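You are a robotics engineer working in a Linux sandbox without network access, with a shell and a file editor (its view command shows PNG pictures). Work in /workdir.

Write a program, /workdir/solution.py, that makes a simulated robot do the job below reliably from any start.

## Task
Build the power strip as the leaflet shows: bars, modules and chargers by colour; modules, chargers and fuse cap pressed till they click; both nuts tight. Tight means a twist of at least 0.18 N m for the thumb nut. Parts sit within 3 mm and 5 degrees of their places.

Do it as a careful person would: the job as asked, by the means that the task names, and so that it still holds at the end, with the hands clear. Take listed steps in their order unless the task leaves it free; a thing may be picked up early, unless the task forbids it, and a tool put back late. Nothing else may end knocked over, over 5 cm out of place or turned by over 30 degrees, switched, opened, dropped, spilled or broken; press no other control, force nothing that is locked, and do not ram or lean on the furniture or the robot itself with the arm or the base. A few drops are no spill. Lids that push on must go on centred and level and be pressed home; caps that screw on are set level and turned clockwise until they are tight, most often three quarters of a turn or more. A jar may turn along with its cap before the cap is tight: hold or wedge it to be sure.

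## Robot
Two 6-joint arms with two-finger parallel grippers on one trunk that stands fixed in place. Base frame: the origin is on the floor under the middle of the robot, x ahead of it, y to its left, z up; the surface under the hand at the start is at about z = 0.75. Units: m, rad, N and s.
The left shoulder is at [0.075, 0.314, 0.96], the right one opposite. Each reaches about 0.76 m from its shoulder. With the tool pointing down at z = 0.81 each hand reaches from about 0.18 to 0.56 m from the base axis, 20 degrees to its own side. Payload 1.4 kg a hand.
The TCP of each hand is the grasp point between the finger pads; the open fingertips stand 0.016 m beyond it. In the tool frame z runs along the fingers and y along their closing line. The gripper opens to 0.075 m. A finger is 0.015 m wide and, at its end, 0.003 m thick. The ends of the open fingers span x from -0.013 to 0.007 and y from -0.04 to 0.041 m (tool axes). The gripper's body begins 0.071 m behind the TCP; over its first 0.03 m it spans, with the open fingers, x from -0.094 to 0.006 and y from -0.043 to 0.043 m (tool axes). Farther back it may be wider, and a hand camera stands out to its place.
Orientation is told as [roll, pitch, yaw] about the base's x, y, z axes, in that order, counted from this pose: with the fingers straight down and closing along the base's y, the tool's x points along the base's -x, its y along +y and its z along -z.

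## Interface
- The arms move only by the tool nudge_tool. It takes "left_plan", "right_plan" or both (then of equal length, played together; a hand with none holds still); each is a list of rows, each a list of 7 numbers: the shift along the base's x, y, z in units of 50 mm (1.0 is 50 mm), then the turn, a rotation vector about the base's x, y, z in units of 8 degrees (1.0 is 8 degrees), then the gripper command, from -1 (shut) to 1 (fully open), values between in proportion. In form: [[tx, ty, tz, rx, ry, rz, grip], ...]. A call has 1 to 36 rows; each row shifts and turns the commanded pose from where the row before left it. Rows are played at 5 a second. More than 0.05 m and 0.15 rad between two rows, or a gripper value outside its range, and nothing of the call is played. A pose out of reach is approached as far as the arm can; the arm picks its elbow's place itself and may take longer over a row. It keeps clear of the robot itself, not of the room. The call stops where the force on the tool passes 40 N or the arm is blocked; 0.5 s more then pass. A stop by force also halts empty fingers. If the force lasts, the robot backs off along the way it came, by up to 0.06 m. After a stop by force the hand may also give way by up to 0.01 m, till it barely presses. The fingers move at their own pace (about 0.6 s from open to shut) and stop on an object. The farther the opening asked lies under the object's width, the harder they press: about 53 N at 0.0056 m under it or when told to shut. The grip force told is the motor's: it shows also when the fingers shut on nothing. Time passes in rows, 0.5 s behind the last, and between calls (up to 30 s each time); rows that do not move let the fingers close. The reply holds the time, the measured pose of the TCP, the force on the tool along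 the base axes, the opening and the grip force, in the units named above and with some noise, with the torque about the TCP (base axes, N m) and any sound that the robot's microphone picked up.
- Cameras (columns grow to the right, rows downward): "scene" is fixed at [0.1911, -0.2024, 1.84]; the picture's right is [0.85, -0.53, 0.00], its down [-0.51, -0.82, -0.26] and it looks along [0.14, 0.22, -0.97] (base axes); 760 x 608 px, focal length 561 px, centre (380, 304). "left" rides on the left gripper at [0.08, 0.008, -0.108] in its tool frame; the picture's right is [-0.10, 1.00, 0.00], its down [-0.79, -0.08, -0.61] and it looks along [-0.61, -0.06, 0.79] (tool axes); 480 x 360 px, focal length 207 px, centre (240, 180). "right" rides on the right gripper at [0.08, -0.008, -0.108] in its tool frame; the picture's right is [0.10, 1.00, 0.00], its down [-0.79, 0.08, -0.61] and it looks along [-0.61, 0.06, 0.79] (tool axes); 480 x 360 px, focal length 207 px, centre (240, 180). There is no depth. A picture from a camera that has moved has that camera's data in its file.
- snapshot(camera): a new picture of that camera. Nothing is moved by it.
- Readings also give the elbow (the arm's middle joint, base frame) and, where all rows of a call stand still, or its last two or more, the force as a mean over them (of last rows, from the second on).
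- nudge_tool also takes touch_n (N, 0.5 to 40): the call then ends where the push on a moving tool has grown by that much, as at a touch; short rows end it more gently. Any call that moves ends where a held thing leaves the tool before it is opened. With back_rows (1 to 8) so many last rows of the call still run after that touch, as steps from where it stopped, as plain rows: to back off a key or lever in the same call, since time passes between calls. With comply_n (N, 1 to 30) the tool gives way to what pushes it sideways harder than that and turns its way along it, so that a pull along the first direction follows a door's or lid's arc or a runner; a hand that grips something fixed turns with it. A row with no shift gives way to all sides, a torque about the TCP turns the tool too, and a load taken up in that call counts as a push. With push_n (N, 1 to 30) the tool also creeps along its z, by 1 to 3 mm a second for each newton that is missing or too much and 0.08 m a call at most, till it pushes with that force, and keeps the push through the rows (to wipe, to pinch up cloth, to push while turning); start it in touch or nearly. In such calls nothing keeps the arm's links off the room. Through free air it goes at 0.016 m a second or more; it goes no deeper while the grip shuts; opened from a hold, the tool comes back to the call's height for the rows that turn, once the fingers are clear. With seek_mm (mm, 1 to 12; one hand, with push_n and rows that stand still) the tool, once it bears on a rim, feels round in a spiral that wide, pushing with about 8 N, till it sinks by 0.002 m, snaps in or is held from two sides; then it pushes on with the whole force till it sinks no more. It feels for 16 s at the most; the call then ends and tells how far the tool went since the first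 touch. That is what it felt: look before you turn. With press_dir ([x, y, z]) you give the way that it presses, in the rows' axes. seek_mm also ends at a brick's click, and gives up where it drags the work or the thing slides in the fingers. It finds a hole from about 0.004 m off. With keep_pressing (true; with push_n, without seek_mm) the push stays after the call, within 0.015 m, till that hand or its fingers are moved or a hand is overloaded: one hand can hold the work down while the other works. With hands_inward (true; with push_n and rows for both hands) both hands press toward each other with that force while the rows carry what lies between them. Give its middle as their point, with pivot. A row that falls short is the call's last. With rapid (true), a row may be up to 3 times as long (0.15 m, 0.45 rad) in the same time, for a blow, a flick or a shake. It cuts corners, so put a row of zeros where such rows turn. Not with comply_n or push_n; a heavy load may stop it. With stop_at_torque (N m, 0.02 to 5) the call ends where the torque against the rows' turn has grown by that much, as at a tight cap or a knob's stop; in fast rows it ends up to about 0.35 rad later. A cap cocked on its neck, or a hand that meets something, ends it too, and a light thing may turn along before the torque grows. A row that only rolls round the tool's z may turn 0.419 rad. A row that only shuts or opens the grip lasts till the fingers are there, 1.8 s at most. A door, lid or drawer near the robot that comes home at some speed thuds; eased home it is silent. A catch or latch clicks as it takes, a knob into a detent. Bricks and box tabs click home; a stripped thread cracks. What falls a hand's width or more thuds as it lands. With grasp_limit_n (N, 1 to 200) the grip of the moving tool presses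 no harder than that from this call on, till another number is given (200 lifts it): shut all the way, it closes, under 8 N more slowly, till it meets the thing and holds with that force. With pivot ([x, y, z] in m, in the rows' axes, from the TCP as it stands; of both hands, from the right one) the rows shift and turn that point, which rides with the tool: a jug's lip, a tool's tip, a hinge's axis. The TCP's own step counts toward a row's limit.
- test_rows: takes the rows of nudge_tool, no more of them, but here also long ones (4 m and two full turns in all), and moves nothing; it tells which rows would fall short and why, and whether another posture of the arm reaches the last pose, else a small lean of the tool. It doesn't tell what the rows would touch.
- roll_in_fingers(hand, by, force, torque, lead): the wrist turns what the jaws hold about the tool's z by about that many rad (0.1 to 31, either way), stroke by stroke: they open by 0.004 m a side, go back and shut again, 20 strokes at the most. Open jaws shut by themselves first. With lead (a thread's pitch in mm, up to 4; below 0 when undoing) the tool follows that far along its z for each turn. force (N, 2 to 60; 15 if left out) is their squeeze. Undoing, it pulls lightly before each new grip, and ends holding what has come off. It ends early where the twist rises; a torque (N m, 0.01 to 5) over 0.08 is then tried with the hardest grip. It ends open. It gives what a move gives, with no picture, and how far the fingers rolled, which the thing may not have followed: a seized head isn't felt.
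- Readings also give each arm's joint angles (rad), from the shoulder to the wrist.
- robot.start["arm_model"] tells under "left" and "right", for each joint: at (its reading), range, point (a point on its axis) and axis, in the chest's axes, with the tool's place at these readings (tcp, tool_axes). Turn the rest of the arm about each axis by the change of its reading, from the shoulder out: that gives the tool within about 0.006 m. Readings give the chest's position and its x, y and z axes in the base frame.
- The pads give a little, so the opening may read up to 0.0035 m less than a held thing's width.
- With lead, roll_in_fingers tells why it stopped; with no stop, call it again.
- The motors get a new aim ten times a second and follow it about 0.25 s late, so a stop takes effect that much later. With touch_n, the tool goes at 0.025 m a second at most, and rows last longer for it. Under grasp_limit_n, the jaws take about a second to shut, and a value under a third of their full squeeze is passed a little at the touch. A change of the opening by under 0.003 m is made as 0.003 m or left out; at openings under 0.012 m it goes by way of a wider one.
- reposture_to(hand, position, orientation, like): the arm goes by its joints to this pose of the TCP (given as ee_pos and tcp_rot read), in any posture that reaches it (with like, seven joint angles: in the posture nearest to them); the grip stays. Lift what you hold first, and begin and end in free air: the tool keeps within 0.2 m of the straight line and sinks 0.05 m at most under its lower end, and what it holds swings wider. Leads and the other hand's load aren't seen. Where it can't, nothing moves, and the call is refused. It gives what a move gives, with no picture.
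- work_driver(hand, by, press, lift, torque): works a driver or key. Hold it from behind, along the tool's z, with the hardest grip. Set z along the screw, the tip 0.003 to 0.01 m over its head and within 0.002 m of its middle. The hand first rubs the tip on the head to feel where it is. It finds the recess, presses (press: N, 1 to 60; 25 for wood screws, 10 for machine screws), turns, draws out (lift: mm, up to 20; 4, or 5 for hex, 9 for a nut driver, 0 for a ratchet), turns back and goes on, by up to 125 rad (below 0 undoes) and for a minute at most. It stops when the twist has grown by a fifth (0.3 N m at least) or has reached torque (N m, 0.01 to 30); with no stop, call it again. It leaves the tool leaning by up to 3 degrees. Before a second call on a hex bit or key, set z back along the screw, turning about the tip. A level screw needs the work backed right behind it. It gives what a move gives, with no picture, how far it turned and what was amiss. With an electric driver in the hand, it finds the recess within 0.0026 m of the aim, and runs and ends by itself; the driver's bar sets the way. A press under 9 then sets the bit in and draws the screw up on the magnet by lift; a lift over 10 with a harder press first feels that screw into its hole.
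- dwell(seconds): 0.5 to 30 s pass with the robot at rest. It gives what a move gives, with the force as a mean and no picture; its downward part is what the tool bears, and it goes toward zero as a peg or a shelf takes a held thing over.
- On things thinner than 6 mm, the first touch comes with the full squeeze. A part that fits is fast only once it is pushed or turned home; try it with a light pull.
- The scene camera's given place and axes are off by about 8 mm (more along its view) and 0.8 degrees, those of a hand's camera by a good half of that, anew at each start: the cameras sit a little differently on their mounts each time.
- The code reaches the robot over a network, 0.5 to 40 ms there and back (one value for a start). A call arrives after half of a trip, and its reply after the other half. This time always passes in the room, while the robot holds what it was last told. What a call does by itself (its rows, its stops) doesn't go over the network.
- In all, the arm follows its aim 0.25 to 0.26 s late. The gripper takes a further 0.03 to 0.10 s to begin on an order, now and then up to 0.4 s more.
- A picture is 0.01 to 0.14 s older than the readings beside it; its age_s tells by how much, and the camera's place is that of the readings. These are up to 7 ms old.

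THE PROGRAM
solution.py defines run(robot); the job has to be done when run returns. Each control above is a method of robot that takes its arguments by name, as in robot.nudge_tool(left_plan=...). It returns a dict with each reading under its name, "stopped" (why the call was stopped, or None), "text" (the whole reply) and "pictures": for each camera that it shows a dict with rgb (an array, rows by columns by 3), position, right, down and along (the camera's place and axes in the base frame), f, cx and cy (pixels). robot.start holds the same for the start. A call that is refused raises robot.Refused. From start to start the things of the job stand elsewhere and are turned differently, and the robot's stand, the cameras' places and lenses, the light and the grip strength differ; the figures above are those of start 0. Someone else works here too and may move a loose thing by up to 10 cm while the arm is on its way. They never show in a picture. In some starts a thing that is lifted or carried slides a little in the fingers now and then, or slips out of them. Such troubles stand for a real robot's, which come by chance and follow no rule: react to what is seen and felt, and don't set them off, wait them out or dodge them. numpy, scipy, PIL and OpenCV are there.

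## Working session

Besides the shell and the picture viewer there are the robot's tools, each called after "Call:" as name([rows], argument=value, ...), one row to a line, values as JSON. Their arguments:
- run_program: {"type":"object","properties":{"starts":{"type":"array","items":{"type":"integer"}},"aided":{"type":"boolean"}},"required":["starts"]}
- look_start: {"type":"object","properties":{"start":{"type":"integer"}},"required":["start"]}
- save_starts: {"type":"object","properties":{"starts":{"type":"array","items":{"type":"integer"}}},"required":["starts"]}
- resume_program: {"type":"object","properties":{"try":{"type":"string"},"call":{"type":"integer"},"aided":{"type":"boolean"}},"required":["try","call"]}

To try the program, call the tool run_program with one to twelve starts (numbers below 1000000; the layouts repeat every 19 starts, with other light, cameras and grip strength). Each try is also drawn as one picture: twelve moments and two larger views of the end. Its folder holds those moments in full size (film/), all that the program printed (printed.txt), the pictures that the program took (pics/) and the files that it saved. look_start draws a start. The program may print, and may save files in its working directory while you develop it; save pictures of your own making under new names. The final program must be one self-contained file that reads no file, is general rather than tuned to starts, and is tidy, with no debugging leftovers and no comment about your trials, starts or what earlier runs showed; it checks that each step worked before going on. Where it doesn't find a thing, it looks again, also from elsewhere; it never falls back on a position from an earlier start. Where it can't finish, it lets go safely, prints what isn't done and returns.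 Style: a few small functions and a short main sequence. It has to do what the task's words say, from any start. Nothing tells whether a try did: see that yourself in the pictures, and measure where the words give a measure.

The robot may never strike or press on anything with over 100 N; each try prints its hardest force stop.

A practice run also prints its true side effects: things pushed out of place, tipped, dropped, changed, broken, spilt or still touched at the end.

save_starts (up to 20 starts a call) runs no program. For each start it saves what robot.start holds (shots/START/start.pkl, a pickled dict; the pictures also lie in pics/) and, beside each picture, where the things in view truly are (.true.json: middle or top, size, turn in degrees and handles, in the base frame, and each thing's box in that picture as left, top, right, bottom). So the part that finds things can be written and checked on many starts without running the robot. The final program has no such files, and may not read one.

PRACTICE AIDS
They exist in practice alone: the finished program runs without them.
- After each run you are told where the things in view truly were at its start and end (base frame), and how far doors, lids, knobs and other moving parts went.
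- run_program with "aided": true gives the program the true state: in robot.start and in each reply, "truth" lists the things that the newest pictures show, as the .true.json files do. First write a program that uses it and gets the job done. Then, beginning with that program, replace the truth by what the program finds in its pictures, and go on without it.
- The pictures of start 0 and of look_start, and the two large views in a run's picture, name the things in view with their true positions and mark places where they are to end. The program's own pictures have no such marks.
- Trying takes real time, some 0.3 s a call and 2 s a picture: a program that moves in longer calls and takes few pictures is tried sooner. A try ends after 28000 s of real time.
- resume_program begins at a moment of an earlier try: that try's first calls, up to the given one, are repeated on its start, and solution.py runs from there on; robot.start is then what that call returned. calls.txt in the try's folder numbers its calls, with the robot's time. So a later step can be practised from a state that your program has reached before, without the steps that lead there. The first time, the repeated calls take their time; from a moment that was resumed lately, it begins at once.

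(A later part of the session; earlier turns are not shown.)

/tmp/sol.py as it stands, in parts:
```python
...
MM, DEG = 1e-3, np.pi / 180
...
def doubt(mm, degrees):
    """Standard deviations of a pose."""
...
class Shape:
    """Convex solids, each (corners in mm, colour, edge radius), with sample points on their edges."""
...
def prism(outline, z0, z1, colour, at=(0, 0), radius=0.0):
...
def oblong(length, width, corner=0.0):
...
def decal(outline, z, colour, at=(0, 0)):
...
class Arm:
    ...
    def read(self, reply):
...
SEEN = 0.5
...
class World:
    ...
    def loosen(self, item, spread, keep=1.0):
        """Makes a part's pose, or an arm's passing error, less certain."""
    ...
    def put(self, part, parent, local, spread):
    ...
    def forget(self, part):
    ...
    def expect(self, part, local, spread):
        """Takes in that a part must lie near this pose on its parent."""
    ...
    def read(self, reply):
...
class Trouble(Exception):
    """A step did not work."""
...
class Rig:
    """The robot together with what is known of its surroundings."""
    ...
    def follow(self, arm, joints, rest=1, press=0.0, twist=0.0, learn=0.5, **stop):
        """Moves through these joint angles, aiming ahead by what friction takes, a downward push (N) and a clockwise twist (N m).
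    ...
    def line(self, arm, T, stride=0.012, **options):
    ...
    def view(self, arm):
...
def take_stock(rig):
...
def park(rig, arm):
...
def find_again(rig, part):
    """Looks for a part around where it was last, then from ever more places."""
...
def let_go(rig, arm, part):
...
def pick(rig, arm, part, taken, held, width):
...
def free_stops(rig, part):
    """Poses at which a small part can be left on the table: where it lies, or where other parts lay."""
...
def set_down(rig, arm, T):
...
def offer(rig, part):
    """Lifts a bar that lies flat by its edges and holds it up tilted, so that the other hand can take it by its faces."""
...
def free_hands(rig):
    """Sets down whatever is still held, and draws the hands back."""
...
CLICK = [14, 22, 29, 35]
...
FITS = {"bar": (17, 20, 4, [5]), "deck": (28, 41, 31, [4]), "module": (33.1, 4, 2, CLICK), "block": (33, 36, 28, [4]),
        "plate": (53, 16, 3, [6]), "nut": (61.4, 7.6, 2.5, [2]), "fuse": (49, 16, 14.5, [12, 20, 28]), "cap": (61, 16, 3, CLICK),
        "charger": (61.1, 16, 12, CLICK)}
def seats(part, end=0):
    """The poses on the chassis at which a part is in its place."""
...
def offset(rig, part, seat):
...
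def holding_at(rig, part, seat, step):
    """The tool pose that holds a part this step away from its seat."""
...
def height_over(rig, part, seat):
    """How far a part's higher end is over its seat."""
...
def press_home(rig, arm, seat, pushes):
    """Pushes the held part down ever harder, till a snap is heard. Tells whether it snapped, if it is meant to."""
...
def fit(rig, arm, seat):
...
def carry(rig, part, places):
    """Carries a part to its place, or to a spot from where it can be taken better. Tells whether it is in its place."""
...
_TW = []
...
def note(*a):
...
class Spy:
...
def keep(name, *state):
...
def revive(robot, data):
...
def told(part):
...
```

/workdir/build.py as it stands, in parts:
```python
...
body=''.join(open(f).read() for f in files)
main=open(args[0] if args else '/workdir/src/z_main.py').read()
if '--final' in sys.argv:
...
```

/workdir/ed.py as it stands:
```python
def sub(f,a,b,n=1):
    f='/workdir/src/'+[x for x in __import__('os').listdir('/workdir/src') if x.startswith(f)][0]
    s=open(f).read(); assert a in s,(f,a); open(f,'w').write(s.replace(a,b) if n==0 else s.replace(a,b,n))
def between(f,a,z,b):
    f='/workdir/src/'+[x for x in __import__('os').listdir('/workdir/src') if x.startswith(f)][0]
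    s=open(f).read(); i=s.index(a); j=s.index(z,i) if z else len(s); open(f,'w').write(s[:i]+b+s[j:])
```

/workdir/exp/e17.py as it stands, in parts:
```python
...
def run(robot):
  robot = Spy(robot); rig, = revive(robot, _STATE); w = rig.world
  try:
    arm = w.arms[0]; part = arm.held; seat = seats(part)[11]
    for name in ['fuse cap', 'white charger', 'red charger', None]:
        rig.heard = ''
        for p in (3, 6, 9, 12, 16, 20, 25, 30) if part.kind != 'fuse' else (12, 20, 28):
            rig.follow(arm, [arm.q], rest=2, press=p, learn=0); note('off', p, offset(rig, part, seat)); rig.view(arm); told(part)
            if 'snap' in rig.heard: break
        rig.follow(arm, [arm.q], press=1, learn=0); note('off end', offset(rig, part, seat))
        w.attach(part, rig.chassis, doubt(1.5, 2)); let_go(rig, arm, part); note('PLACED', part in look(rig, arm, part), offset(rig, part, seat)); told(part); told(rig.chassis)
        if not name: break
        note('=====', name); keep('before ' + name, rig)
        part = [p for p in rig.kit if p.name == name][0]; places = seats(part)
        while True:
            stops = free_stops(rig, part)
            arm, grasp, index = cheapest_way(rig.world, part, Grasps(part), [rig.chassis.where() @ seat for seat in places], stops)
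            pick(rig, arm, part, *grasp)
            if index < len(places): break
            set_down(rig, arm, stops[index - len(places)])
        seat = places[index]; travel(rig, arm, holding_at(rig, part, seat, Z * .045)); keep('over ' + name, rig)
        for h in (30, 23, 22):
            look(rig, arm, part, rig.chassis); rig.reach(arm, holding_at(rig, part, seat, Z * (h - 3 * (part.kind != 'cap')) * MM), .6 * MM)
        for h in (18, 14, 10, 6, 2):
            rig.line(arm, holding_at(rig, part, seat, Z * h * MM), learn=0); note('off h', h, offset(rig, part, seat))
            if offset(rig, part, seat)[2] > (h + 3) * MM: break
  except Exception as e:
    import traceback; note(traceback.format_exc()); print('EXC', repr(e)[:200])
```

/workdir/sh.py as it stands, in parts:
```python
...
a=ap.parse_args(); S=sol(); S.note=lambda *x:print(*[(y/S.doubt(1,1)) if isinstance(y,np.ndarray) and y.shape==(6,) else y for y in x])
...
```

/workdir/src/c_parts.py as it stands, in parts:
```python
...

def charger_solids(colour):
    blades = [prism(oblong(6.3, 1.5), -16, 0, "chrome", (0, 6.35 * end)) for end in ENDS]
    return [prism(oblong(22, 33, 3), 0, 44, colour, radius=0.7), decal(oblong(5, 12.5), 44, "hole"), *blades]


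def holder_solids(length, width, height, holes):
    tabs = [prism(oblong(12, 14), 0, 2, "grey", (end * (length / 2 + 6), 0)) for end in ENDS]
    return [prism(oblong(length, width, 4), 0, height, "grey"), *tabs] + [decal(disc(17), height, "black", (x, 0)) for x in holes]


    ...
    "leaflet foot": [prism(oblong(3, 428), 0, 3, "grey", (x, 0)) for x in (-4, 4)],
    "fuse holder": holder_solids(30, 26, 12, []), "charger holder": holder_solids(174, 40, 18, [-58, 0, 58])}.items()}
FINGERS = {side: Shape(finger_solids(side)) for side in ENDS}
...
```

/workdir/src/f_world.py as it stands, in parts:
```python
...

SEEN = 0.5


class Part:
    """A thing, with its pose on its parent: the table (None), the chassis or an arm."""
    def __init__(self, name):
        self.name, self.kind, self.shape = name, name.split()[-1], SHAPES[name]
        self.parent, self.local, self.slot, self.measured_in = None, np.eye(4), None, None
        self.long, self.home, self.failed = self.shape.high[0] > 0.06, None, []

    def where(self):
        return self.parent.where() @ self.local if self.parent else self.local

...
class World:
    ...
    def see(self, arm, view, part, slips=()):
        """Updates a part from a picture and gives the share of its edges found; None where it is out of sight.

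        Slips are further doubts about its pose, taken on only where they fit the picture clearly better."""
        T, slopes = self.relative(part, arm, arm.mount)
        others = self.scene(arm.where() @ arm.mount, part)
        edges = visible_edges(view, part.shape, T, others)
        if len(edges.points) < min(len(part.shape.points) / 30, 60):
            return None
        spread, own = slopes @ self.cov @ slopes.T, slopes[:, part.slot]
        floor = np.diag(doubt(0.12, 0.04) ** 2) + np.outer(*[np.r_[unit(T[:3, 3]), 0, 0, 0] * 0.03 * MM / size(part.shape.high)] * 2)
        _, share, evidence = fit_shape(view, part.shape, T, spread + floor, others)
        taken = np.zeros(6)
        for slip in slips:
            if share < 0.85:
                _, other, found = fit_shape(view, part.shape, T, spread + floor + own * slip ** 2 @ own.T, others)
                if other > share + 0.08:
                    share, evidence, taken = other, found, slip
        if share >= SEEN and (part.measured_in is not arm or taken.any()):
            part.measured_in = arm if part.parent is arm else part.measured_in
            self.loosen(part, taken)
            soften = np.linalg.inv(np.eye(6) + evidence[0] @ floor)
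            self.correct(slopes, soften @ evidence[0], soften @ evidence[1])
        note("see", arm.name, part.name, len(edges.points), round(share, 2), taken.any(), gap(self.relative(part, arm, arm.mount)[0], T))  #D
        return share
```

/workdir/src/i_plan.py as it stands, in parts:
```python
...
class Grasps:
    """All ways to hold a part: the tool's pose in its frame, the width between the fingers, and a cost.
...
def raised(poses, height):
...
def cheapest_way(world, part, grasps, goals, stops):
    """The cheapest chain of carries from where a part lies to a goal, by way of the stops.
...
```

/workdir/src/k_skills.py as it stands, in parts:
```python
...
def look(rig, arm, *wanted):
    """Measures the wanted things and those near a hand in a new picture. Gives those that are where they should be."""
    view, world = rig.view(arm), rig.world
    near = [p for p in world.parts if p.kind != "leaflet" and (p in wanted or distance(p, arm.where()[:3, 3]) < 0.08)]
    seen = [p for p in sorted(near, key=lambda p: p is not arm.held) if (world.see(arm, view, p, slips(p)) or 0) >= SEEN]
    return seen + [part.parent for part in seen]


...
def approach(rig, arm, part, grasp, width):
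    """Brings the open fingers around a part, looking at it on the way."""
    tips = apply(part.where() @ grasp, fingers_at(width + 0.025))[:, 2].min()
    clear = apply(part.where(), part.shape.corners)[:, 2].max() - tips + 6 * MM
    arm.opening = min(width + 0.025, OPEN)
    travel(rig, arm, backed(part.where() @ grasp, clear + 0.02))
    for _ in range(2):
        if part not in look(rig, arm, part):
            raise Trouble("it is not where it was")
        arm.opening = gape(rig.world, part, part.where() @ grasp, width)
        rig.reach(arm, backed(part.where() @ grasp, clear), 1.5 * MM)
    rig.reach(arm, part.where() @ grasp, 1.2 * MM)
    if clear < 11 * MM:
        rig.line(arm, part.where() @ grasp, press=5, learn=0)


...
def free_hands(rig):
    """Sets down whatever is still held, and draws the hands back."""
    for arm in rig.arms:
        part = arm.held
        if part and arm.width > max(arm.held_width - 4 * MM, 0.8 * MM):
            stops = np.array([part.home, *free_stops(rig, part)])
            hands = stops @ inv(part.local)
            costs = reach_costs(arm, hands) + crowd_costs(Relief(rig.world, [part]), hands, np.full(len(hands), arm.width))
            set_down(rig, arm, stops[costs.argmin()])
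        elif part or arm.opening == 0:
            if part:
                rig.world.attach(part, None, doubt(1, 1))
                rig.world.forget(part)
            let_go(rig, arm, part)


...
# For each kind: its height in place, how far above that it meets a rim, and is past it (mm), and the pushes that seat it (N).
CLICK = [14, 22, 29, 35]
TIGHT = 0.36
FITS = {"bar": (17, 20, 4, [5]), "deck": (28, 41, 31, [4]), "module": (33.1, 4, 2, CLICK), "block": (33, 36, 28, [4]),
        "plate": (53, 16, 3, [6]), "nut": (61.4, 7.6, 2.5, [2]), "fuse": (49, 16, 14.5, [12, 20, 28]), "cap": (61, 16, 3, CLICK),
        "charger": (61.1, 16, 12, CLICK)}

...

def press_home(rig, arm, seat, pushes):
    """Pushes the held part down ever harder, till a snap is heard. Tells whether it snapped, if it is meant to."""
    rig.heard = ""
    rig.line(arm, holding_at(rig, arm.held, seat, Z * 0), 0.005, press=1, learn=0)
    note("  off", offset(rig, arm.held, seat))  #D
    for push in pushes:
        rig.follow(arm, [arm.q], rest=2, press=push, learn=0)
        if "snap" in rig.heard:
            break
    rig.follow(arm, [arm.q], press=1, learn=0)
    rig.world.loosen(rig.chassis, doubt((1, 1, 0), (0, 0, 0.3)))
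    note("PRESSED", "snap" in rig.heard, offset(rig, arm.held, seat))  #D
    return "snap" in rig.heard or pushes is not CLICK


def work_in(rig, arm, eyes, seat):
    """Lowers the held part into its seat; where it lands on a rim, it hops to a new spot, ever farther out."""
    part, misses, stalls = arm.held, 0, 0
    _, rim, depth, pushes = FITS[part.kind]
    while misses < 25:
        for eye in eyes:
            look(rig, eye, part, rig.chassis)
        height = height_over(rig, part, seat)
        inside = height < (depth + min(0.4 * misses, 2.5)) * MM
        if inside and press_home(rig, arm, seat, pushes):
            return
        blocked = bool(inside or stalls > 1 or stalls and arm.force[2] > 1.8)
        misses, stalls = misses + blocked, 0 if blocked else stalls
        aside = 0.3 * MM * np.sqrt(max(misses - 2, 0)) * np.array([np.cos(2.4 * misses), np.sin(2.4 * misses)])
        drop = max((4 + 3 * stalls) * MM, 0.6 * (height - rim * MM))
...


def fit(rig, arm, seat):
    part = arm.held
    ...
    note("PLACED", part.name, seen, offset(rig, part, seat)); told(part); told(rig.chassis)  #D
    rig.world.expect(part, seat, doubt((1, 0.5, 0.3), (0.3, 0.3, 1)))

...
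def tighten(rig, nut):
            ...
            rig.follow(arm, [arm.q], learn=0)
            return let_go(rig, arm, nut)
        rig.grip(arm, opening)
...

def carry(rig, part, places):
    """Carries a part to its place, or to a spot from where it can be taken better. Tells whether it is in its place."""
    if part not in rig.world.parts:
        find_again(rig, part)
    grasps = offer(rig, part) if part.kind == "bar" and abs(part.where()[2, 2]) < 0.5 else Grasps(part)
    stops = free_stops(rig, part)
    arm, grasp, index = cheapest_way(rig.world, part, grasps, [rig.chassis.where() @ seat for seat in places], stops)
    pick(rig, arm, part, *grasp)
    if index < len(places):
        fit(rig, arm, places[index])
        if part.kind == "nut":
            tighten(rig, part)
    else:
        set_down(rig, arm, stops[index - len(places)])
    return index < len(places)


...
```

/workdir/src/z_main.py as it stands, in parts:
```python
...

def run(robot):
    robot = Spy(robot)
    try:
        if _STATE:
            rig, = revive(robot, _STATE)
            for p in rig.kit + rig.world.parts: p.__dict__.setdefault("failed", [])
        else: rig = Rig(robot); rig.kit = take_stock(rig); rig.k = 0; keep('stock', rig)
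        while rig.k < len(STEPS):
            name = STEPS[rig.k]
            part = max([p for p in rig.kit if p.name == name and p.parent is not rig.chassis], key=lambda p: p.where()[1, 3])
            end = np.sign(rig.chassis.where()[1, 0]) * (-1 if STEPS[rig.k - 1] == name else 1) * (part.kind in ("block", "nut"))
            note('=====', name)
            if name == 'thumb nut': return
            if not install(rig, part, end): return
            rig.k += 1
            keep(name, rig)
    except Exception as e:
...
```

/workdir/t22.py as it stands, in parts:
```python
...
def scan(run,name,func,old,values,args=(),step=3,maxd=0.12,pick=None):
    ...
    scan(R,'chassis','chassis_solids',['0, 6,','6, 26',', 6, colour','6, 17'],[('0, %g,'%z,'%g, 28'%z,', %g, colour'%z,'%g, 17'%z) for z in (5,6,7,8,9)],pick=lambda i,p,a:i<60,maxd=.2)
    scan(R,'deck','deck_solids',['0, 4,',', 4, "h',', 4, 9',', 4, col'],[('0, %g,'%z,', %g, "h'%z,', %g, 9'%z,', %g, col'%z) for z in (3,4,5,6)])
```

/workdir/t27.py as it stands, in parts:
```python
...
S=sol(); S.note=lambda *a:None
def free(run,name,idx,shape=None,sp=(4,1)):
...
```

View /workdir/v/a.png

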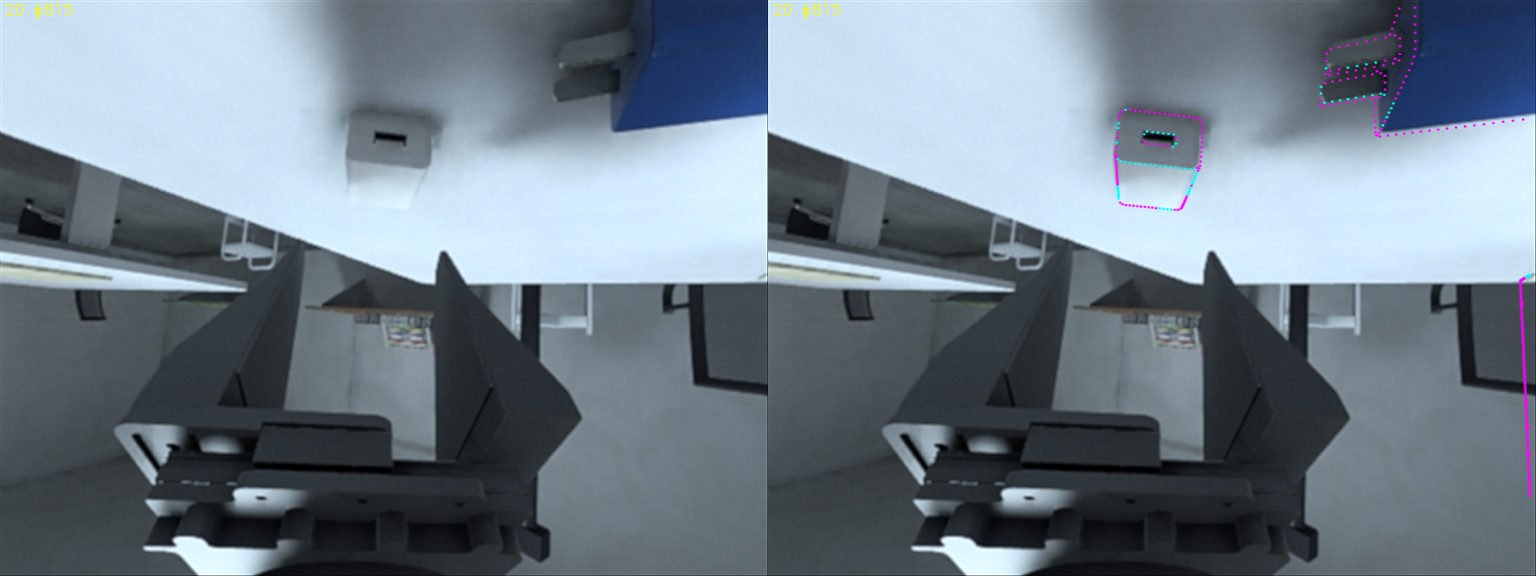

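```bash
cd /workdir && grep -n SEEN src/*.py | cut -c1-170; python3 - <<'E'
from ed import *
sub('f_','''SEEN = 0.5


''','')
sub('f_','''None, []

    def where''','''None, []
        self.proof = 0.35 if name.startswith("white") else 0.5

    def where''')
sub('f_','share >= SEEN','share >= part.proof')
sub('k_','>= SEEN]','>= p.proof]')
s=open('exp/e17.py').read()
s=s.replace("    arm = w.arms[0]; part = arm.held; seat = seats(part)[11]\n","    part = None\n    for p in rig.kit + w.parts: p.proof = 0.35 if p.name.startswith('white') else 0.5\n")
s=s.replace("        rig.heard = ''\n","      if part:\n        rig.heard = ''\n").replace("        if not name: break\n","      if name:\n")
s=s.replace("; rig.view(arm); told(part)\n            if 'snap'","\n            if 'snap'")
open('exp/e17.py','w').write(s)
E
python3 build.py exp/e17.py '--state=runs/030_start40/state_762*'
```

```text
src/f_world.py:3:SEEN = 0.5
src/f_world.py:146:        if share >= SEEN and (part.measured_in is not arm or taken.any()):
src/h_find.py:129:    for view in views if sum(shares) > SEEN else []:
src/h_find.py:145:    record = SEEN
src/k_skills.py:34:    seen = [p for p in sorted(near, key=lambda p: p is not arm.held) if (world.see(arm, view, p, slips(p)) or 0) >= SEEN]
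```

Call:
resume_program(try="030_start40", call=762, aided=true)

```text
start 40: the program ran to its end; ended at 1204 s after 113 calls; force stops 0; side effects: none; picture: runs/031_start40/film.png
truly, at the start (base frame, m): strip chassis middle [0.388, -0.029, 0.784], turned -87.0 degrees; brown bus bar middle [0.496, 0.162, 0.761], turned -87.0 degrees; green bus bar middle [0.529, 0.164, 0.761], turned -87.0 degrees; blue bus bar middle [0.463, 0.16, 0.761], turned -87.0 degrees; module deck middle [0.541, -0.195, 0.766], turned -94.0 degrees; face plate middle [0.253, -0.08, 0.764], turned -82.0 degrees; end block middle [0.358, -0.256, 0.761], turned -93.0 degrees; end block middle [0.331, -0.453, 0.76], turned 4.0 degrees; fuse module middle [0.246, 0.267, 0.766], turned -74.0 degrees; lamp module middle [0.314, 0.272, 0.765], turned -81.0 degrees; white socket module middle [0.227, 0.366, 0.764], turned 22.0 degrees; red socket module middle [0.399, 0.227, 0.764], turned -87.0 degrees; blue socket module middle [0.248, 0.178, 0.764], turned 59.0 degrees; usb module middle [0.414, 0.467, 0.764], turned 73.0 degrees; thumb nut middle [0.296, -0.369, 0.758], turned -33.0 degrees; thumb nut middle [0.438, -0.291, 0.758], turned -173.0 degrees
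truly, at the end (base frame, m): strip chassis middle [0.387, -0.029, 0.784], turned -87.0 degrees; module deck middle [0.388, -0.028, 0.782], turned -87.0 degrees; face plate middle [0.388, -0.028, 0.805], turned -87.0 degrees; end block middle [0.379, 0.144, 0.793], turned -86.0 degrees; end block middle [0.397, -0.201, 0.793], turned 93.0 degrees; fuse module middle [0.382, 0.097, 0.799], turned -87.0 degrees; lamp module middle [0.384, 0.047, 0.799], turned -87.0 degrees; white socket module middle [0.387, -0.003, 0.797], turned -87.0 degrees; red socket module middle [0.389, -0.053, 0.797], turned -86.0 degrees; blue socket module middle [0.392, -0.103, 0.797], turned 93.0 degrees; usb module middle [0.394, -0.153, 0.797], turned -87.0 degrees; thumb nut middle [0.296, -0.369, 0.758], turned -33.0 degrees; thumb nut middle [0.396, -0.2, 0.815], turned -51.0 degrees; fuse cap middle [0.382, 0.097, 0.823], turned 168.0 degrees; white test charger middle [0.387, -0.003, 0.826], turned -87.0 degrees; red test charger middle [0.388, -0.053, 0.841], turned -87.0 degrees
```

```bash
cd /workdir && grep -E '^off|TRUE|PLACED|=====|way|hand|heard|KEEP|Err|Troub|^see.*(cap|charger)' runs/031*/log.txt | sed -E "s/'size': \[[^]]*\], //; s/, 'foot_top_z': \[[^]]*\]//; s/'centre': //; s/ +/ /g" | cut -c1-170
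```

```text
===== fuse cap
KEEP 762 before fuse cap
way fuse cap 3.2046 [(0, 3094, 18)] 24 2
see left fuse cap 57 0.98 False [-1.9 -1.4 0.2 0.2 -0.6 -0.1]
see left fuse cap 57 0.96 False [ 0. 0.5 0.3 -0.1 -0.2 0. ]
see left fuse cap 57 0.74 False [-0.6 0.9 -0.6 0.1 -0.4 0.2]
 TRUE fuse cap est [572.4 259.1 761.9] 105.8 true None
see left fuse cap 46 0.95 False [-0.5 -0.5 0.5 0.2 -0.1 -0.1]
 TRUE fuse cap est [573.3 258.8 791. ] 106.6 true None
in hand [-1.1 -0.5 -1.1 0.1 0.3 0. ] 0.0196
KEEP 774 over fuse cap
see left fuse cap 57 0.94 False [0. 0. 0. 0. 0. 0.]
see left fuse cap 57 0.97 False [0. 0. 0. 0. 0. 0.]
see left fuse cap 57 0.96 False [0. 0. 0. 0. 0. 0.]
off h 18 [ 0.6 0.7 18. -0.1 -0. -0. ]
off h 14 [ 1.1 1.5 15.3 0.2 -0.1 -0. ]
off h 10 [ 0.5 0.1 10.3 -0.2 0. -0. ]
off h 6 [ 0.8 0.7 7.8 -0. -0. 0. ]
off h 2 [ 0.3 0.4 2.3 -0.1 -0. -0. ]
off 3 [ 0.4 0.5 2.2 -0.1 -0. -0. ]
off 6 [ 0.3 0.6 1.7 -0.2 0. -0. ]
off 9 [ 0.3 0.6 1.3 -0.2 0.1 -0. ]
off 12 [ 0.1 0.8 1. -0.1 0.2 -0. ]
off 16 [ 0.1 0.5 0.7 -0.3 0.1 -0. ]
off 20 [-0.1 0.7 0. -0.3 0.3 -0. ]
off 25 [ 0.3 0.6 -1. -0.6 0.4 0. ]
off 30 [-0.3 0.4 -2.2 -0.8 0.9 0.1]
#797 1097.9 l 7 at [381. 97.9 831.8] lag [-4.7 -0.1 0.5] F [0.1 2.5 0.1] w 19.6 heard: snap
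off end [ 0.2 0.7 -2.2 -0.8 0.7 0.1]
see left fuse cap 48 0.92 False [ 0.6 0.5 -3.1 -0.7 0.3 0.2]
PLACED True [-1. 0.3 0.2 0. 0.6 0.2]
 TRUE fuse cap est [381.1 98.3 823.3] 168.0 true {[0.382, 0.097, 0.823], 'yaw': 168.0, 'tilt': 0}
 TRUE chassis est [387. -27.5 785.6] -87.1 true {[0.388, -0.029, 0.784], 'yaw': -87.0, 'tilt': 0}
===== white charger
KEEP 800 before white charger
way white charger 9.4011 [(1, 1826, 2)] 2 2
see right blue charger 119 0.62 False [ 0.4 -0.4 -1.3 0.1 -0.4 -0.3]
see right white charger 134 0.61 False [-0.8 0.8 0.2 -0.1 0.1 0.4]
see right blue charger 130 0.5 False [0. 0. 0. 0. 0. 0.]
see right white charger 132 0.63 False [-0.5 0.2 0.4 -0.1 -0.2 -0.1]
see right blue charger 131 0.49 False [0. 0. 0. 0. 0. 0.]
see right white charger 96 0.77 False [ 0.2 0.1 -0.1 0.1 -0. -0.2]
 TRUE white charger est [ 491.6 -509.6 762.2] -28.7 true {[0.492, -0.507, 0.761], 'yaw': -33.0, 'tilt': 90}
see right white charger 96 0.78 False [-0. -0. 0.3 0.4 -0.2 -0.7]
see right blue charger 131 0.53 False [ 0.1 0.7 0.1 -0.1 0.1 0.2]
 TRUE white charger est [ 489.7 -509.2 786.4] -119.9 true {[0.491, -0.506, 0.785], 'yaw': -28.0, 'tilt': 89}
in hand [ 0.7 -0. -0.1 0.6 0.2 -0.4] 0.0321
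KEEP 814 over white charger
see right white charger 96 1.0 False [0. 0. 0. 0. 0. 0.]
see right white charger 96 1.0 False [0. 0. 0. 0. 0. 0.]
see right white charger 96 0.97 False [0. 0. 0. 0. 0. 0.]
off h 18 [-0.7 1. 18.7 0.4 0.2 0.1]
off h 14 [ 0.2 -0.1 13.4 0.4 0.2 0. ]
off h 10 [ 0.2 0.7 11.3 0.4 0.2 -0.2]
off h 6 [-0.3 0.3 10.3 0.6 0.3 0.2]
off 3 [-0.3 0. 10. 0.6 0.3 0.3]
off 6 [ 0.6 -0.2 8.1 0.8 -0. 0.3]
off 9 [ 3.1 0.6 3.4 1.1 -1.2 -0.1]
off 12 [ 3.6 -0.3 0.8 1.3 -1.7 0. ]
off 16 [ 3.8 -1. -1.3 1.4 -2. 0.2]
#837 1153.5 r 5 at [382. -11.3 837.4] lag [-43.3 -51.5 -79.6] F [ 1.4 3.8 15.4] w 32.1 heard: snap
off 20 [ 4.6 -3.4 -7.2 1.2 -2.9 0.2]
off end [ 0.2 0.1 -1.2 2.3 -1.5 0.4]
see right white charger 96 0.96 False [ 0.2 -1.3 -0.1 0.8 -0.7 0. ]
PLACED True [-0.3 -0. -0.7 1.5 -0.6 0.5]
 TRUE white charger est [385.4 -1.9 824.6] 93.4 true {[0.386, -0.003, 0.826], 'yaw': -87.0, 'tilt': 2}
 TRUE chassis est [387.1 -27.3 785.6] -87.2 true {[0.387, -0.029, 0.784], 'yaw': -87.0, 'tilt': 0}
===== red charger
KEEP 841 before red charger
way red charger 3.0851 [(1, 3276, 2)] 2 2
see right red charger 128 0.79 False [-1.4 -1.3 1. 0.1 -0.2 -0.1]
see right red charger 128 0.68 False [-0.5 -0.9 0.6 0. -0.1 0. ]
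see right charger holder 382 0.83 False [ 0.2 0.3 0.7 -0. 0.2 0. ]
see right red charger 128 0.68 False [-0.7 -0.2 0.5 0.1 -0.2 -0.2]
see right charger holder 371 0.72 False [ 0. -0. -0.4 0. 0. 0.1]
 TRUE red charger est [ 366.3 -306.4 783.3] 93.0 true None
see right red charger 125 0.63 False [-0.1 0.8 -0.9 0.3 -0.3 -0.3]
see right charger holder 395 0.81 False [ 0.1 -0.1 0.7 0. 0.1 0. ]
 TRUE red charger est [ 365.9 -306.1 812.9] 93.1 true None
in hand [-1. -0.1 -1.5 0.5 -0. -0.1] 0.0211
KEEP 851 over red charger
see right red charger 128 0.53 False [0. 0. 0. 0. 0. 0.]
see right white charger 124 0.79 False [ 0.6 1. -0.2 -1.1 0.2 0. ]
see right red charger 128 0.49 False [0. 0. 0. 0. 0. 0.]
see right white charger 131 0.81 False [-0.1 0.3 -0.1 0.1 -0. -0.1]
see right red charger 128 0.44 False [0. 0. 0. 0. 0. 0.]
see right white charger 142 0.81 False [-0. 0.1 0. 0.3 0.1 0.1]
off h 18 [-0.6 0.7 18.7 0.1 0. -0.2]
off h 14 [-0.3 0.1 14.2 -0. 0. 0. ]
off h 10 [-0.6 0.1 14. 0.3 0.2 -0. ]
off 3 [-0.6 0.1 14. 0.3 0.2 -0. ]
off 6 [-0.1 -0.1 13.7 0.3 0.1 -0. ]
off 9 [ 0.1 -0.1 13.4 0.3 0. -0. ]
off 12 [ 0.3 -0.3 12.7 0.3 -0. 0. ]
off 16 [ 0.7 -0.4 12.2 0.5 0. 0. ]
off 20 [ 0.9 -0.5 11.9 0.6 -0. -0.1]
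off 25 [ 0.8 -0.7 11.4 0.6 -0. 0. ]
off 30 [ 1.9 -2.3 9.2 0.3 -0.2 -0. ]
off end [-0.5 -0.1 13.9 1. 0.4 -0.3]
see right red charger 128 0.78 False [ 2.3 -1. 3.6 1.2 0.5 1.1]
see right white charger 142 0.8 False [ 0.9 0.1 0.4 0.3 0. -0. ]
PLACED True [-1.7 0.9 11.2 -0.2 1.3 -0.7]
 TRUE red charger est [389.2 -50.7 836.4] 92.1 true {[0.388, -0.053, 0.841], 'yaw': -87.0, 'tilt': 0}
 TRUE chassis est [387.1 -27.1 785.6] -87.2 true {[0.387, -0.029, 0.784], 'yaw': -87.0, 'tilt': 0}
```

```bash
cd /workdir && export OMP_NUM_THREADS=1 && sed -i 's/> SEEN else/> 0.5 else/; s/record = SEEN/record = 0.5/' src/h_find.py && sed -n '/red charger/,$p' runs/031*/log.txt | grep shot | paste -sd' '; python3 sh.py 031_start40 16 18 21 -s 3.4 -c 165,90,315,270 -k 3; cp v/a.png v/b.png; python3 sh.py 031_start40 16 18 21 -s 3.4 -c 165,90,315,270 -k 3 -n; python3 -c "
import cv2,numpy as np
cv2.imwrite('v/a.png',np.vstack([cv2.imread('v/a.png'),cv2.imread('v/b.png')]))"
```

```text
#843 shot 16 right #845 shot 17 right #847 shot 18 right #850 shot 19 right #852 shot 20 right #855 shot 21 right #860 shot 22 right #875 shot 23 right
```

View /workdir/v/a.png

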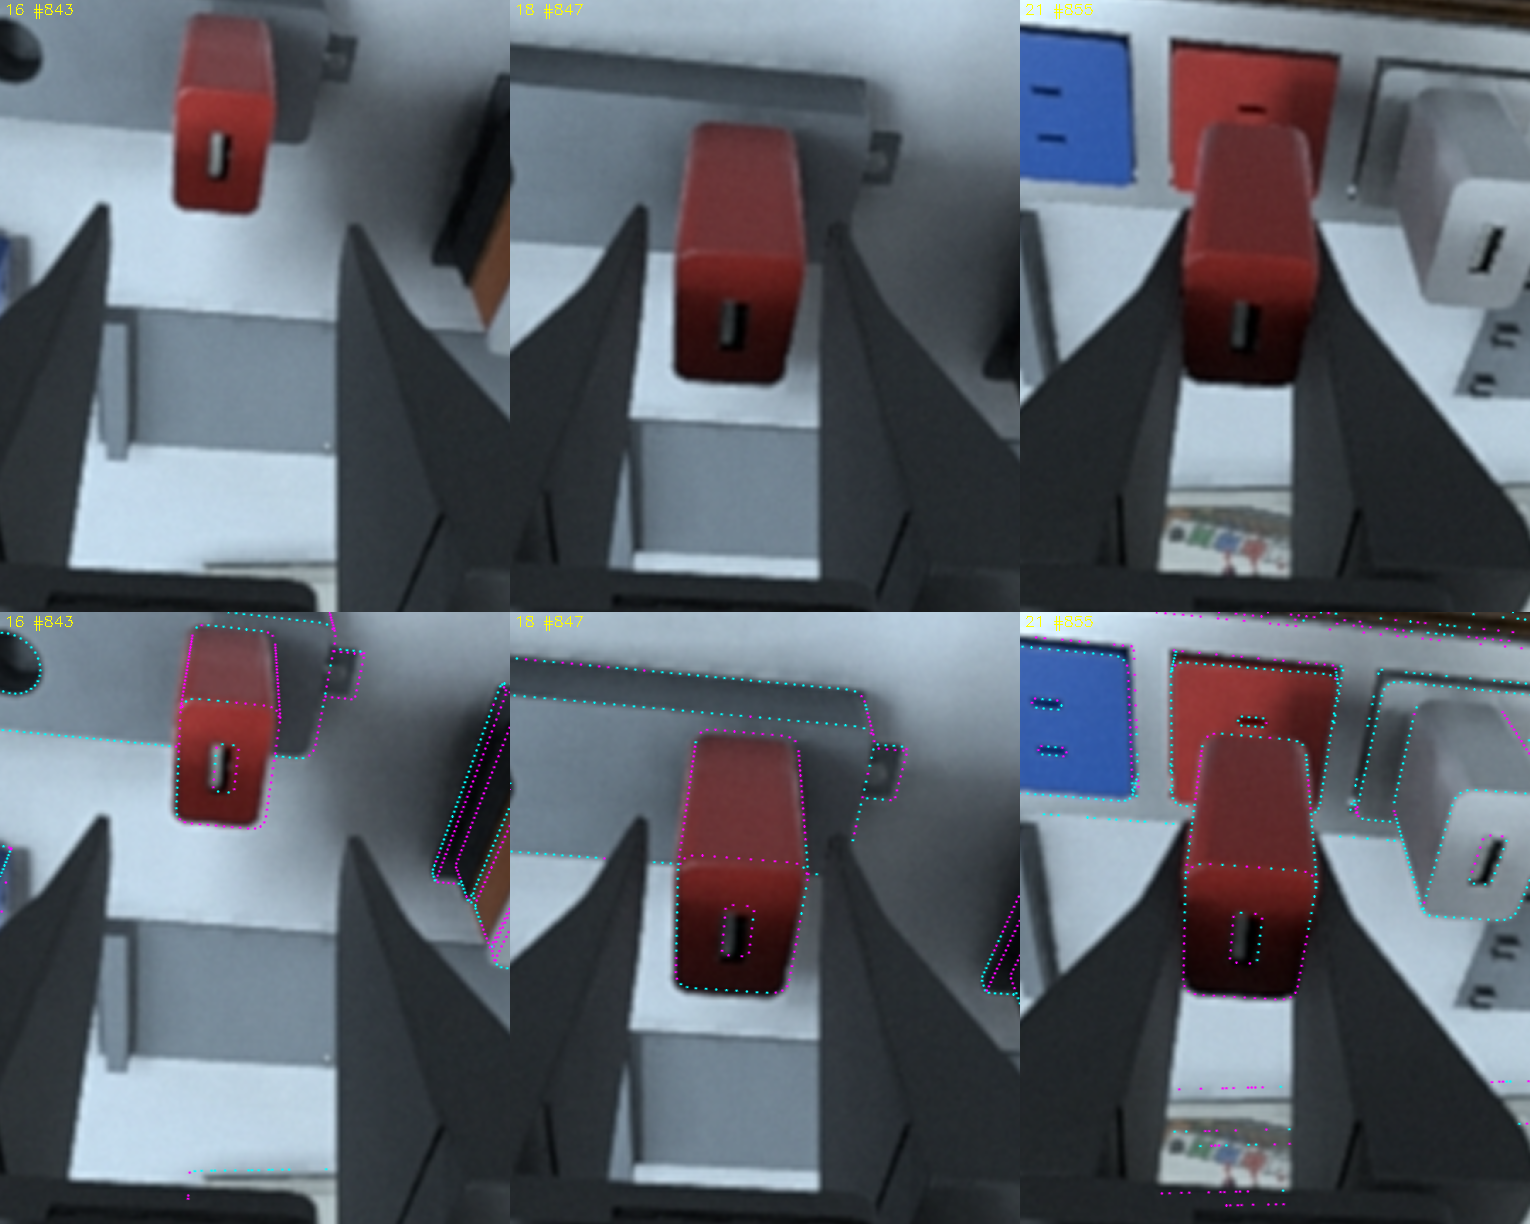

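```bash
cd /workdir && export OMP_NUM_THREADS=1 && grep -n -A14 'def usual_rests' src/h_find.py; grep -A5 'def lying_doubt' src/*.py; cat > t28.py <<'E'
from t27 import *
def ch(c,w=22,l=33,r=3,h=44,rad=.7,port=(5,12.5),z0=0):
    b=[S.prism(S.oblong(6.3,1.5),-16,0,'chrome',(0,6.35*e)) for e in (-1,1)]
    return S.Shape([S.prism(S.oblong(w,l,r),z0,h,c,radius=rad),*([S.decal(S.oblong(*port),h,'hole')] if port else []),*b])
import re
for k in [{},dict(port=None),dict(port=None,rad=1.5),dict(port=None,rad=1.5,r=4),dict(port=None,rad=2.5,r=4),dict(port=None,rad=1.5,r=5),dict(port=None,rad=1.5,r=4,w=21.6,l=32.6)]:
    a=free('031_start40','red charger',[16,17,18,23],ch('red',**k),(3,.3)); b=free('031_start40','white charger',[7,8,9,15,20,22],ch('white',**k),(3,.3)); c=free('031_start40','blue charger',[7,8],ch('blue',**k),(3,1))
    print(k,re.sub(r'n\d+ |\[ *[-\d.]+ +[-\d.]+|\]','',a+' W '+b+' B '+c))
E
python3 t28.py
```

```text
108:def usual_rests(part):
109-    upright = np.eye(4)
110-    ways = {"chassis": [(upright, 2)], "deck": [(upright, 12)], "plate": [(upright, 12)], "fuse": [(upright, 3)],
111-            "bar": [(upright, 1.5), (turned(X, 90), 0)], "charger": [(upright, 2), (turned(Y, 90), 0)]}
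112-    return [lying(part.shape, *way) for way in ways.get(part.kind, [(upright, 0)])]
113-
114-
115-def best_views(world, views, part):
116-    corners = apply(part.where(), part.shape.corners)
117-    return sorted(views, key=lambda view: -(clarity(world, view, corners[None])[1] ** 0.2).mean())
118-
119-
120-def agreement(world, views, part, count):
121-    """Fits a part to the views that show it best, and tells how well its edges and colours are borne out."""
122-    views, shares, votes = best_views(world, views, part)[:count + 2], [], [np.zeros((0, 2))]
src/h_find.py:def lying_doubt(part, mm, degrees):
src/h_find.py-    return doubt((mm, mm, 0.8), (1.5, 0.4, degrees / 4) if part.long else (0.6, 0.6, degrees))
src/h_find.py-
src/h_find.py-
src/h_find.py-def usual_rests(part):
src/h_find.py-    upright = np.eye(4)
{} 16: 0.80   766.6 | 17: 0.68   767.3 | 18: 0.71   767.9 | 23: 0.66  821.3 W 7: 0.73   760.1 | 8: 0.63   762.3 | 9: 0.63   762.5 | 15: 0.96  809.8 | 20: 0.78  810.3 | 22: 0.82   810.8 B 7: 0.87   758.  | 8: 0.62   759.9
{'port': None} 16: 0.87   766.5 | 17: 0.75   767.4 | 18: 0.76   768.1 | 23: 0.71  821.6 W 7: 0.78   760.1 | 8: 0.64   762.5 | 9: 0.69   762.5 | 15: 1.00  809.9 | 20: 0.81  810.3 | 22: 0.86  810.7 B 7: 0.96   758.  | 8: 0.62   759.9
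{'port': None, 'rad': 1.5} 16: 0.89   767.1 | 17: 0.77   767.8 | 18: 0.77   768.6 | 23: 0.68  822.6 W 7: 0.77   760.3 | 8: 0.64   762.8 | 9: 0.66   762.6 | 15: 1.00  810.8 | 20: 0.81  811.2 | 22: 0.84  812.1 B 7: 0.97    758.3 | 8: 0.65   759.7
{'port': None, 'rad': 1.5, 'r': 4} 16: 0.87   768.4 | 17: 0.79   768.7 | 18: 0.79    769.2 | 23: 0.72  823.  W 7: 0.79    760.5 | 8: 0.65   763.3 | 9: 0.69   763.2 | 15: 1.00  812.3 | 20: 0.80  812.1 | 22: 0.86  813.2 B 7: 0.98   758.6 | 8: 0.64   760.7
{'port': None, 'rad': 2.5, 'r': 4} 16: 0.87   768.6 | 17: 0.78   769.3 | 18: 0.82   769.7 | 23: 0.67  824.5 W 7: 0.79   760.6 | 8: 0.63   763.  | 9: 0.44   761.3 | 15: 0.97  813.1 | 20: 0.79  813.8 | 22: 0.84  814.6 B 7: 0.98   759.2 | 8: 0.64   760.4
{'port': None, 'rad': 1.5, 'r': 5} 16: 0.87   768.6 | 17: 0.71   769.3 | 18: 0.72    769.5 | 23: 0.71  822.8 W 7: 0.80   760.7 | 8: 0.60   763.7 | 9: 0.69   763.8 | 15: 0.97  813.7 | 20: 0.91  813.5 | 22: 0.92  814.3 B 7: 0.98   759.  | 8: 0.63   761.3
{'port': None, 'rad': 1.5, 'r': 4, 'w': 21.6, 'l': 32.6} 16: 0.88   768.3 | 17: 0.78   768.5 | 18: 0.75   769.3 | 23: 0.77  824.5 W 7: 0.79   760.7 | 8: 0.62   764.  | 9: 0.67   763.8 | 15: 0.97  814.3 | 20: 0.80  813.6 | 22: 0.87  814.5 B 7: 0.98   759.1 | 8: 0.61   761.1
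```

```bash
cd /workdir && export OMP_NUM_THREADS=1 && python3 - <<'E'
from ed import *
sub('c_','oblong(22, 33, 3), 0, 44, colour, radius=0.7','oblong(22, 33, 4), 0, 44, colour, radius=1.5')
from t22 import *
R='031_start40'
for c in ('red','white','blue'):
    scan(R,c+' charger','charger_solids',['0, 44,',', 44, "h'],[('0, %g,'%z,', %g, "h'%z) for z in (43,44,45,46)],args=(c,),maxd=.15)
scan(R,'charger holder','holder_solids',['height, "grey"',', height, "black"'],[('%g, "grey"'%z,', %g, "black"'%z) for z in (17,18,19,20,21)],args=(174,40,18,[-58,0,58]),maxd=.15)
scan(R,'blue charger','charger_solids',['-16'],[('%g'%z,) for z in (-14,-15,-16,-17)],args=('blue',),maxd=.15)
E
```

```text
red charger ('0, 43,', ', 43, "h') 8 0.4382
red charger ('0, 44,', ', 44, "h') 8 0.4207
red charger ('0, 45,', ', 45, "h') 8 0.4361
red charger ('0, 46,', ', 46, "h') 8 0.4383
white charger ('0, 43,', ', 43, "h') 12 0.5806
white charger ('0, 44,', ', 44, "h') 12 0.5927
white charger ('0, 45,', ', 45, "h') 12 0.5906
white charger ('0, 46,', ', 46, "h') 12 0.5806
blue charger ('0, 43,', ', 43, "h') 8 0.564
blue charger ('0, 44,', ', 44, "h') 8 0.5896
blue charger ('0, 45,', ', 45, "h') 8 0.5955
blue charger ('0, 46,', ', 46, "h') 8 0.5927
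charger holder ('17, "grey"', ', 17, "black"') 4 0.3369
charger holder ('18, "grey"', ', 18, "black"') 4 0.4262
charger holder ('19, "grey"', ', 19, "black"') 4 0.5644
charger holder ('20, "grey"', ', 20, "black"') 4 0.6571
charger holder ('21, "grey"', ', 21, "black"') 4 0.6692
blue charger ('-14',) 8 0.5707
blue charger ('-15',) 8 0.5737
blue charger ('-16',) 8 0.5896
blue charger ('-17',) 8 0.5762
```

```bash
cd /workdir
python3 - <<'E'
from ed import *
sub('c_','holder_solids(174, 40, 18,','holder_solids(174, 40, 20,')
sub('h_','"charger": [(upright, 2)','"charger": [(upright, 4)')
sub('k_','"cap": (61, 16, 3, CLICK)','"cap": (61, 12, 3, CLICK)')
sub('k_','"charger": (61.1, 16, 12, CLICK)','"charger": (61.4, 16, 12.5, CLICK)')
sub('k_','''            raise Trouble("it is not where it was")''','''            rig.world.forget(part)
            raise Trouble("it is not where it was")''')
between('k_','def press_home','def work_in','''def press_home(rig, arm, seat, pushes):
    """Pushes the held part down ever harder. Tells whether it snapped in or, if it is not meant to, got all the way down."""
    rig.heard = ""
    rig.line(arm, holding_at(rig, arm.held, seat, Z * 0), 0.005, press=1, learn=0)
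    note("  off", offset(rig, arm.held, seat))  #D
    for push in pushes:
        rig.line(arm, holding_at(rig, arm.held, seat, Z * 0), 0.05, rest=3, press=push, learn=0)
        if "snap" in rig.heard:
            break
    rig.follow(arm, [arm.q], press=1, learn=0)
    rig.follow(arm, [arm.q], learn=0)
    rig.world.loosen(rig.chassis, doubt((1, 1, 0), (0, 0, 0.3)))
    note("PRESSED", "snap" in rig.heard, push, offset(rig, arm.held, seat))  #D
    return "snap" in rig.heard if pushes is CLICK else height_over(rig, arm.held, seat) < 3.5 * MM


''')
between('k_','def carry(',None,'''def carry(rig, part, places):
    """Carries a part to its place, if need be by way of spots from where it can be taken better."""
    if part not in rig.world.parts:
        find_again(rig, part)
    for _ in range(4):
        grasps = offer(rig, part) if part.kind == "bar" and abs(part.where()[2, 2]) < 0.5 else Grasps(part)
        stops = free_stops(rig, part)
        arm, grasp, index = cheapest_way(rig.world, part, grasps, [rig.chassis.where() @ seat for seat in places], stops)
        pick(rig, arm, part, *grasp)
        if index < len(places):
            return fit(rig, arm, places[index])
        set_down(rig, arm, stops[index - len(places)])
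    raise Trouble("it cannot be taken the right way round")


''')
open('src/y_job.py','w').write('''# ---------------------------------------------------------------- the job

def leaflet_steps(rig, kit):
    """What is to be done, in the leaflet's order; parts of one kind go from left to right."""
    leftward, steps = np.sign(rig.chassis.where()[1, 0]), []
    for kind in FITS:
        parts = sorted([part for part in kit if part.kind == kind], key=lambda part: -part.where()[1, 3] * (kind != "bar"))
        ends = (leftward, -leftward) if kind in ("block", "nut") else repeat(0)
        for part, places in sorted(zip(parts, map(seats, parts, ends)), key=lambda job: -leftward * job[1][0][0, 3]):
            steps += [(carry, part, places)] + [(tighten, part)] * (kind == "nut")
    return steps


def attempt(rig, skill, part, *details):
    """Tries a step till it has worked, and tells whether it did."""
    for _ in range(ATTEMPTS):
        try:
            free_hands(rig)
            skill(rig, part, *details)
            return True
        except Trouble as trouble:
            print(f"{part.name}: {trouble}")
            note("TROUBLE", part.name, trouble); keep("trouble", rig)  #D
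    return False


ATTEMPTS = 4
''')
open('src/z_main.py','w').write('''def run(robot):
    robot = Spy(robot)
    try:
        if _STATE: rig, = revive(robot, _STATE)
        else: rig = Rig(robot); rig.kit = take_stock(rig); rig.steps = [(s[0].__name__, *s[1:]) for s in leaflet_steps(rig, rig.kit)]; keep('stock', rig); note('MISSING', [p.name for p in rig.kit if p not in rig.world.parts])
        while rig.steps:
            skill, part, *details = rig.steps[0]
            note('=====', skill, part.name); _TW[:] = [1] * (skill == 'tighten')
            if not attempt(rig, globals()[skill], part, *details): break
            rig.steps.pop(0); keep(part.name, rig)
        free_hands(rig)
        for arm in rig.arms: park(rig, arm)
        print('left', len(rig.steps), rig.steps[:1] and rig.steps[0][1].name)
    except Exception as e:
        import traceback; note(traceback.format_exc()); print('EXC', repr(e)[:200])
''')
sub('k_','''            return let_go(rig, arm, nut)''','''            note("TIGHT", _, arm.twist)  #D
            let_go(rig, arm, nut)
            return rig.world.put(nut, rig.chassis, raised(nut.local, -5 * MM), doubt(0.5, (0.3, 0.3, 15)))''')
sub('k_','''    rig.world.expect(part, seat, doubt((1, 0.5, 0.3), (0.3, 0.3, 1)))''','''    rig.world.expect(part, seat, doubt((1, 0.5, 1), (0.3, 0.3, 30)) if part.kind in ("nut", "fuse", "cap") else doubt((1, 0.5, 0.3), (0.3, 0.3, 1)))''')
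E
python3 build.py && python3 -c "import solution"
```

```text
(no output)
```

```bash
cd /workdir && python3 - <<'E'
from ed import *
sub('k_','rig.line(arm, holding_at(rig, arm.held, seat, Z * 0), 0.05, rest=3, press=push, learn=0)','rig.follow(arm, [arm.q], rest=3, press=push, learn=0)')
sub('k_','[12, 20, 28]','[14, 22, 30, 30]')
sub('k_','CLICK = [14, 22, 29, 35]','CLICK = [14, 22, 29, 34, 34]')
sub('k_','''    rig.follow(arm, [arm.q], press=1, learn=0)
    rig.follow(arm, [arm.q], learn=0)
''','''    for ease in (3, 0.5)[push < 10:]:
        rig.follow(arm, [arm.q], press=ease, learn=0)
''')
E
python3 build.py && python3 -c "import solution"; cat > sm <<'E'
#!/usr/bin/env python3
# summary of runs: sm RUN
import sys,glob,re
for d in sorted(glob.glob('/workdir/runs/%s*'%sys.argv[1]),key=lambda d:int(d.split('start')[1])):
    s=int(d.split('start')[1]); out=''; n=0; b=0
    try: L=open(d+'/log.txt').read().split('\n')
    except: print(d,'no log'); continue
    for l in L:
        if l.startswith('====='): w=l.split(); out+=' '+('T' if w[1]=='tighten' else (w[2][:3] if len(w)>3 else '')+w[-1][:2].upper()); b=0
        elif l.startswith('  off') and 'True' in l: b+=1
        elif l.startswith('PRESSED'): w=l.split(); out+=(':h%d'%b if b else '')+(':s'+w[2] if w[1]=='True' else ':NOSNAP' if int(w[2])>33 else ''); b=0
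        elif l.startswith('PLACED'):
            v=[float(x) for x in l[l.index('[')+1:l.index(']')].split()]
            if 'False' in l: out+=':unseen'
            elif max(map(abs,v[:3]))>2.5 or max(map(abs,v[3:]))>4: out+=':'+re.sub(' +',' ',l[l.index('['):])
        elif l.startswith('TIGHT'): out+=':'+'/'.join(l.split()[1:])
        elif l.startswith('TROUBLE'): out+=' <<'+l[8:]+'>>'; b=0
        elif l.startswith('MISSING') and '[]' not in l: out+=l
        elif l.startswith('#'):
            n=l.split()[0]
            if 'heard' in l and 'snap' not in l: out+=' {%s %s}'%(n,l[l.index('heard'):][:40])
            if 'stopped' in l and 'torque grew' not in l: out+=' {%s %s}'%(n,l[l.index('stopped'):][15:90])
        elif 'Error' in l: out+=' '+l
    print('== %d L%d %s:'%(s,s%19,n)+out)
E
chmod +x sm
```

```text
(no output)
```

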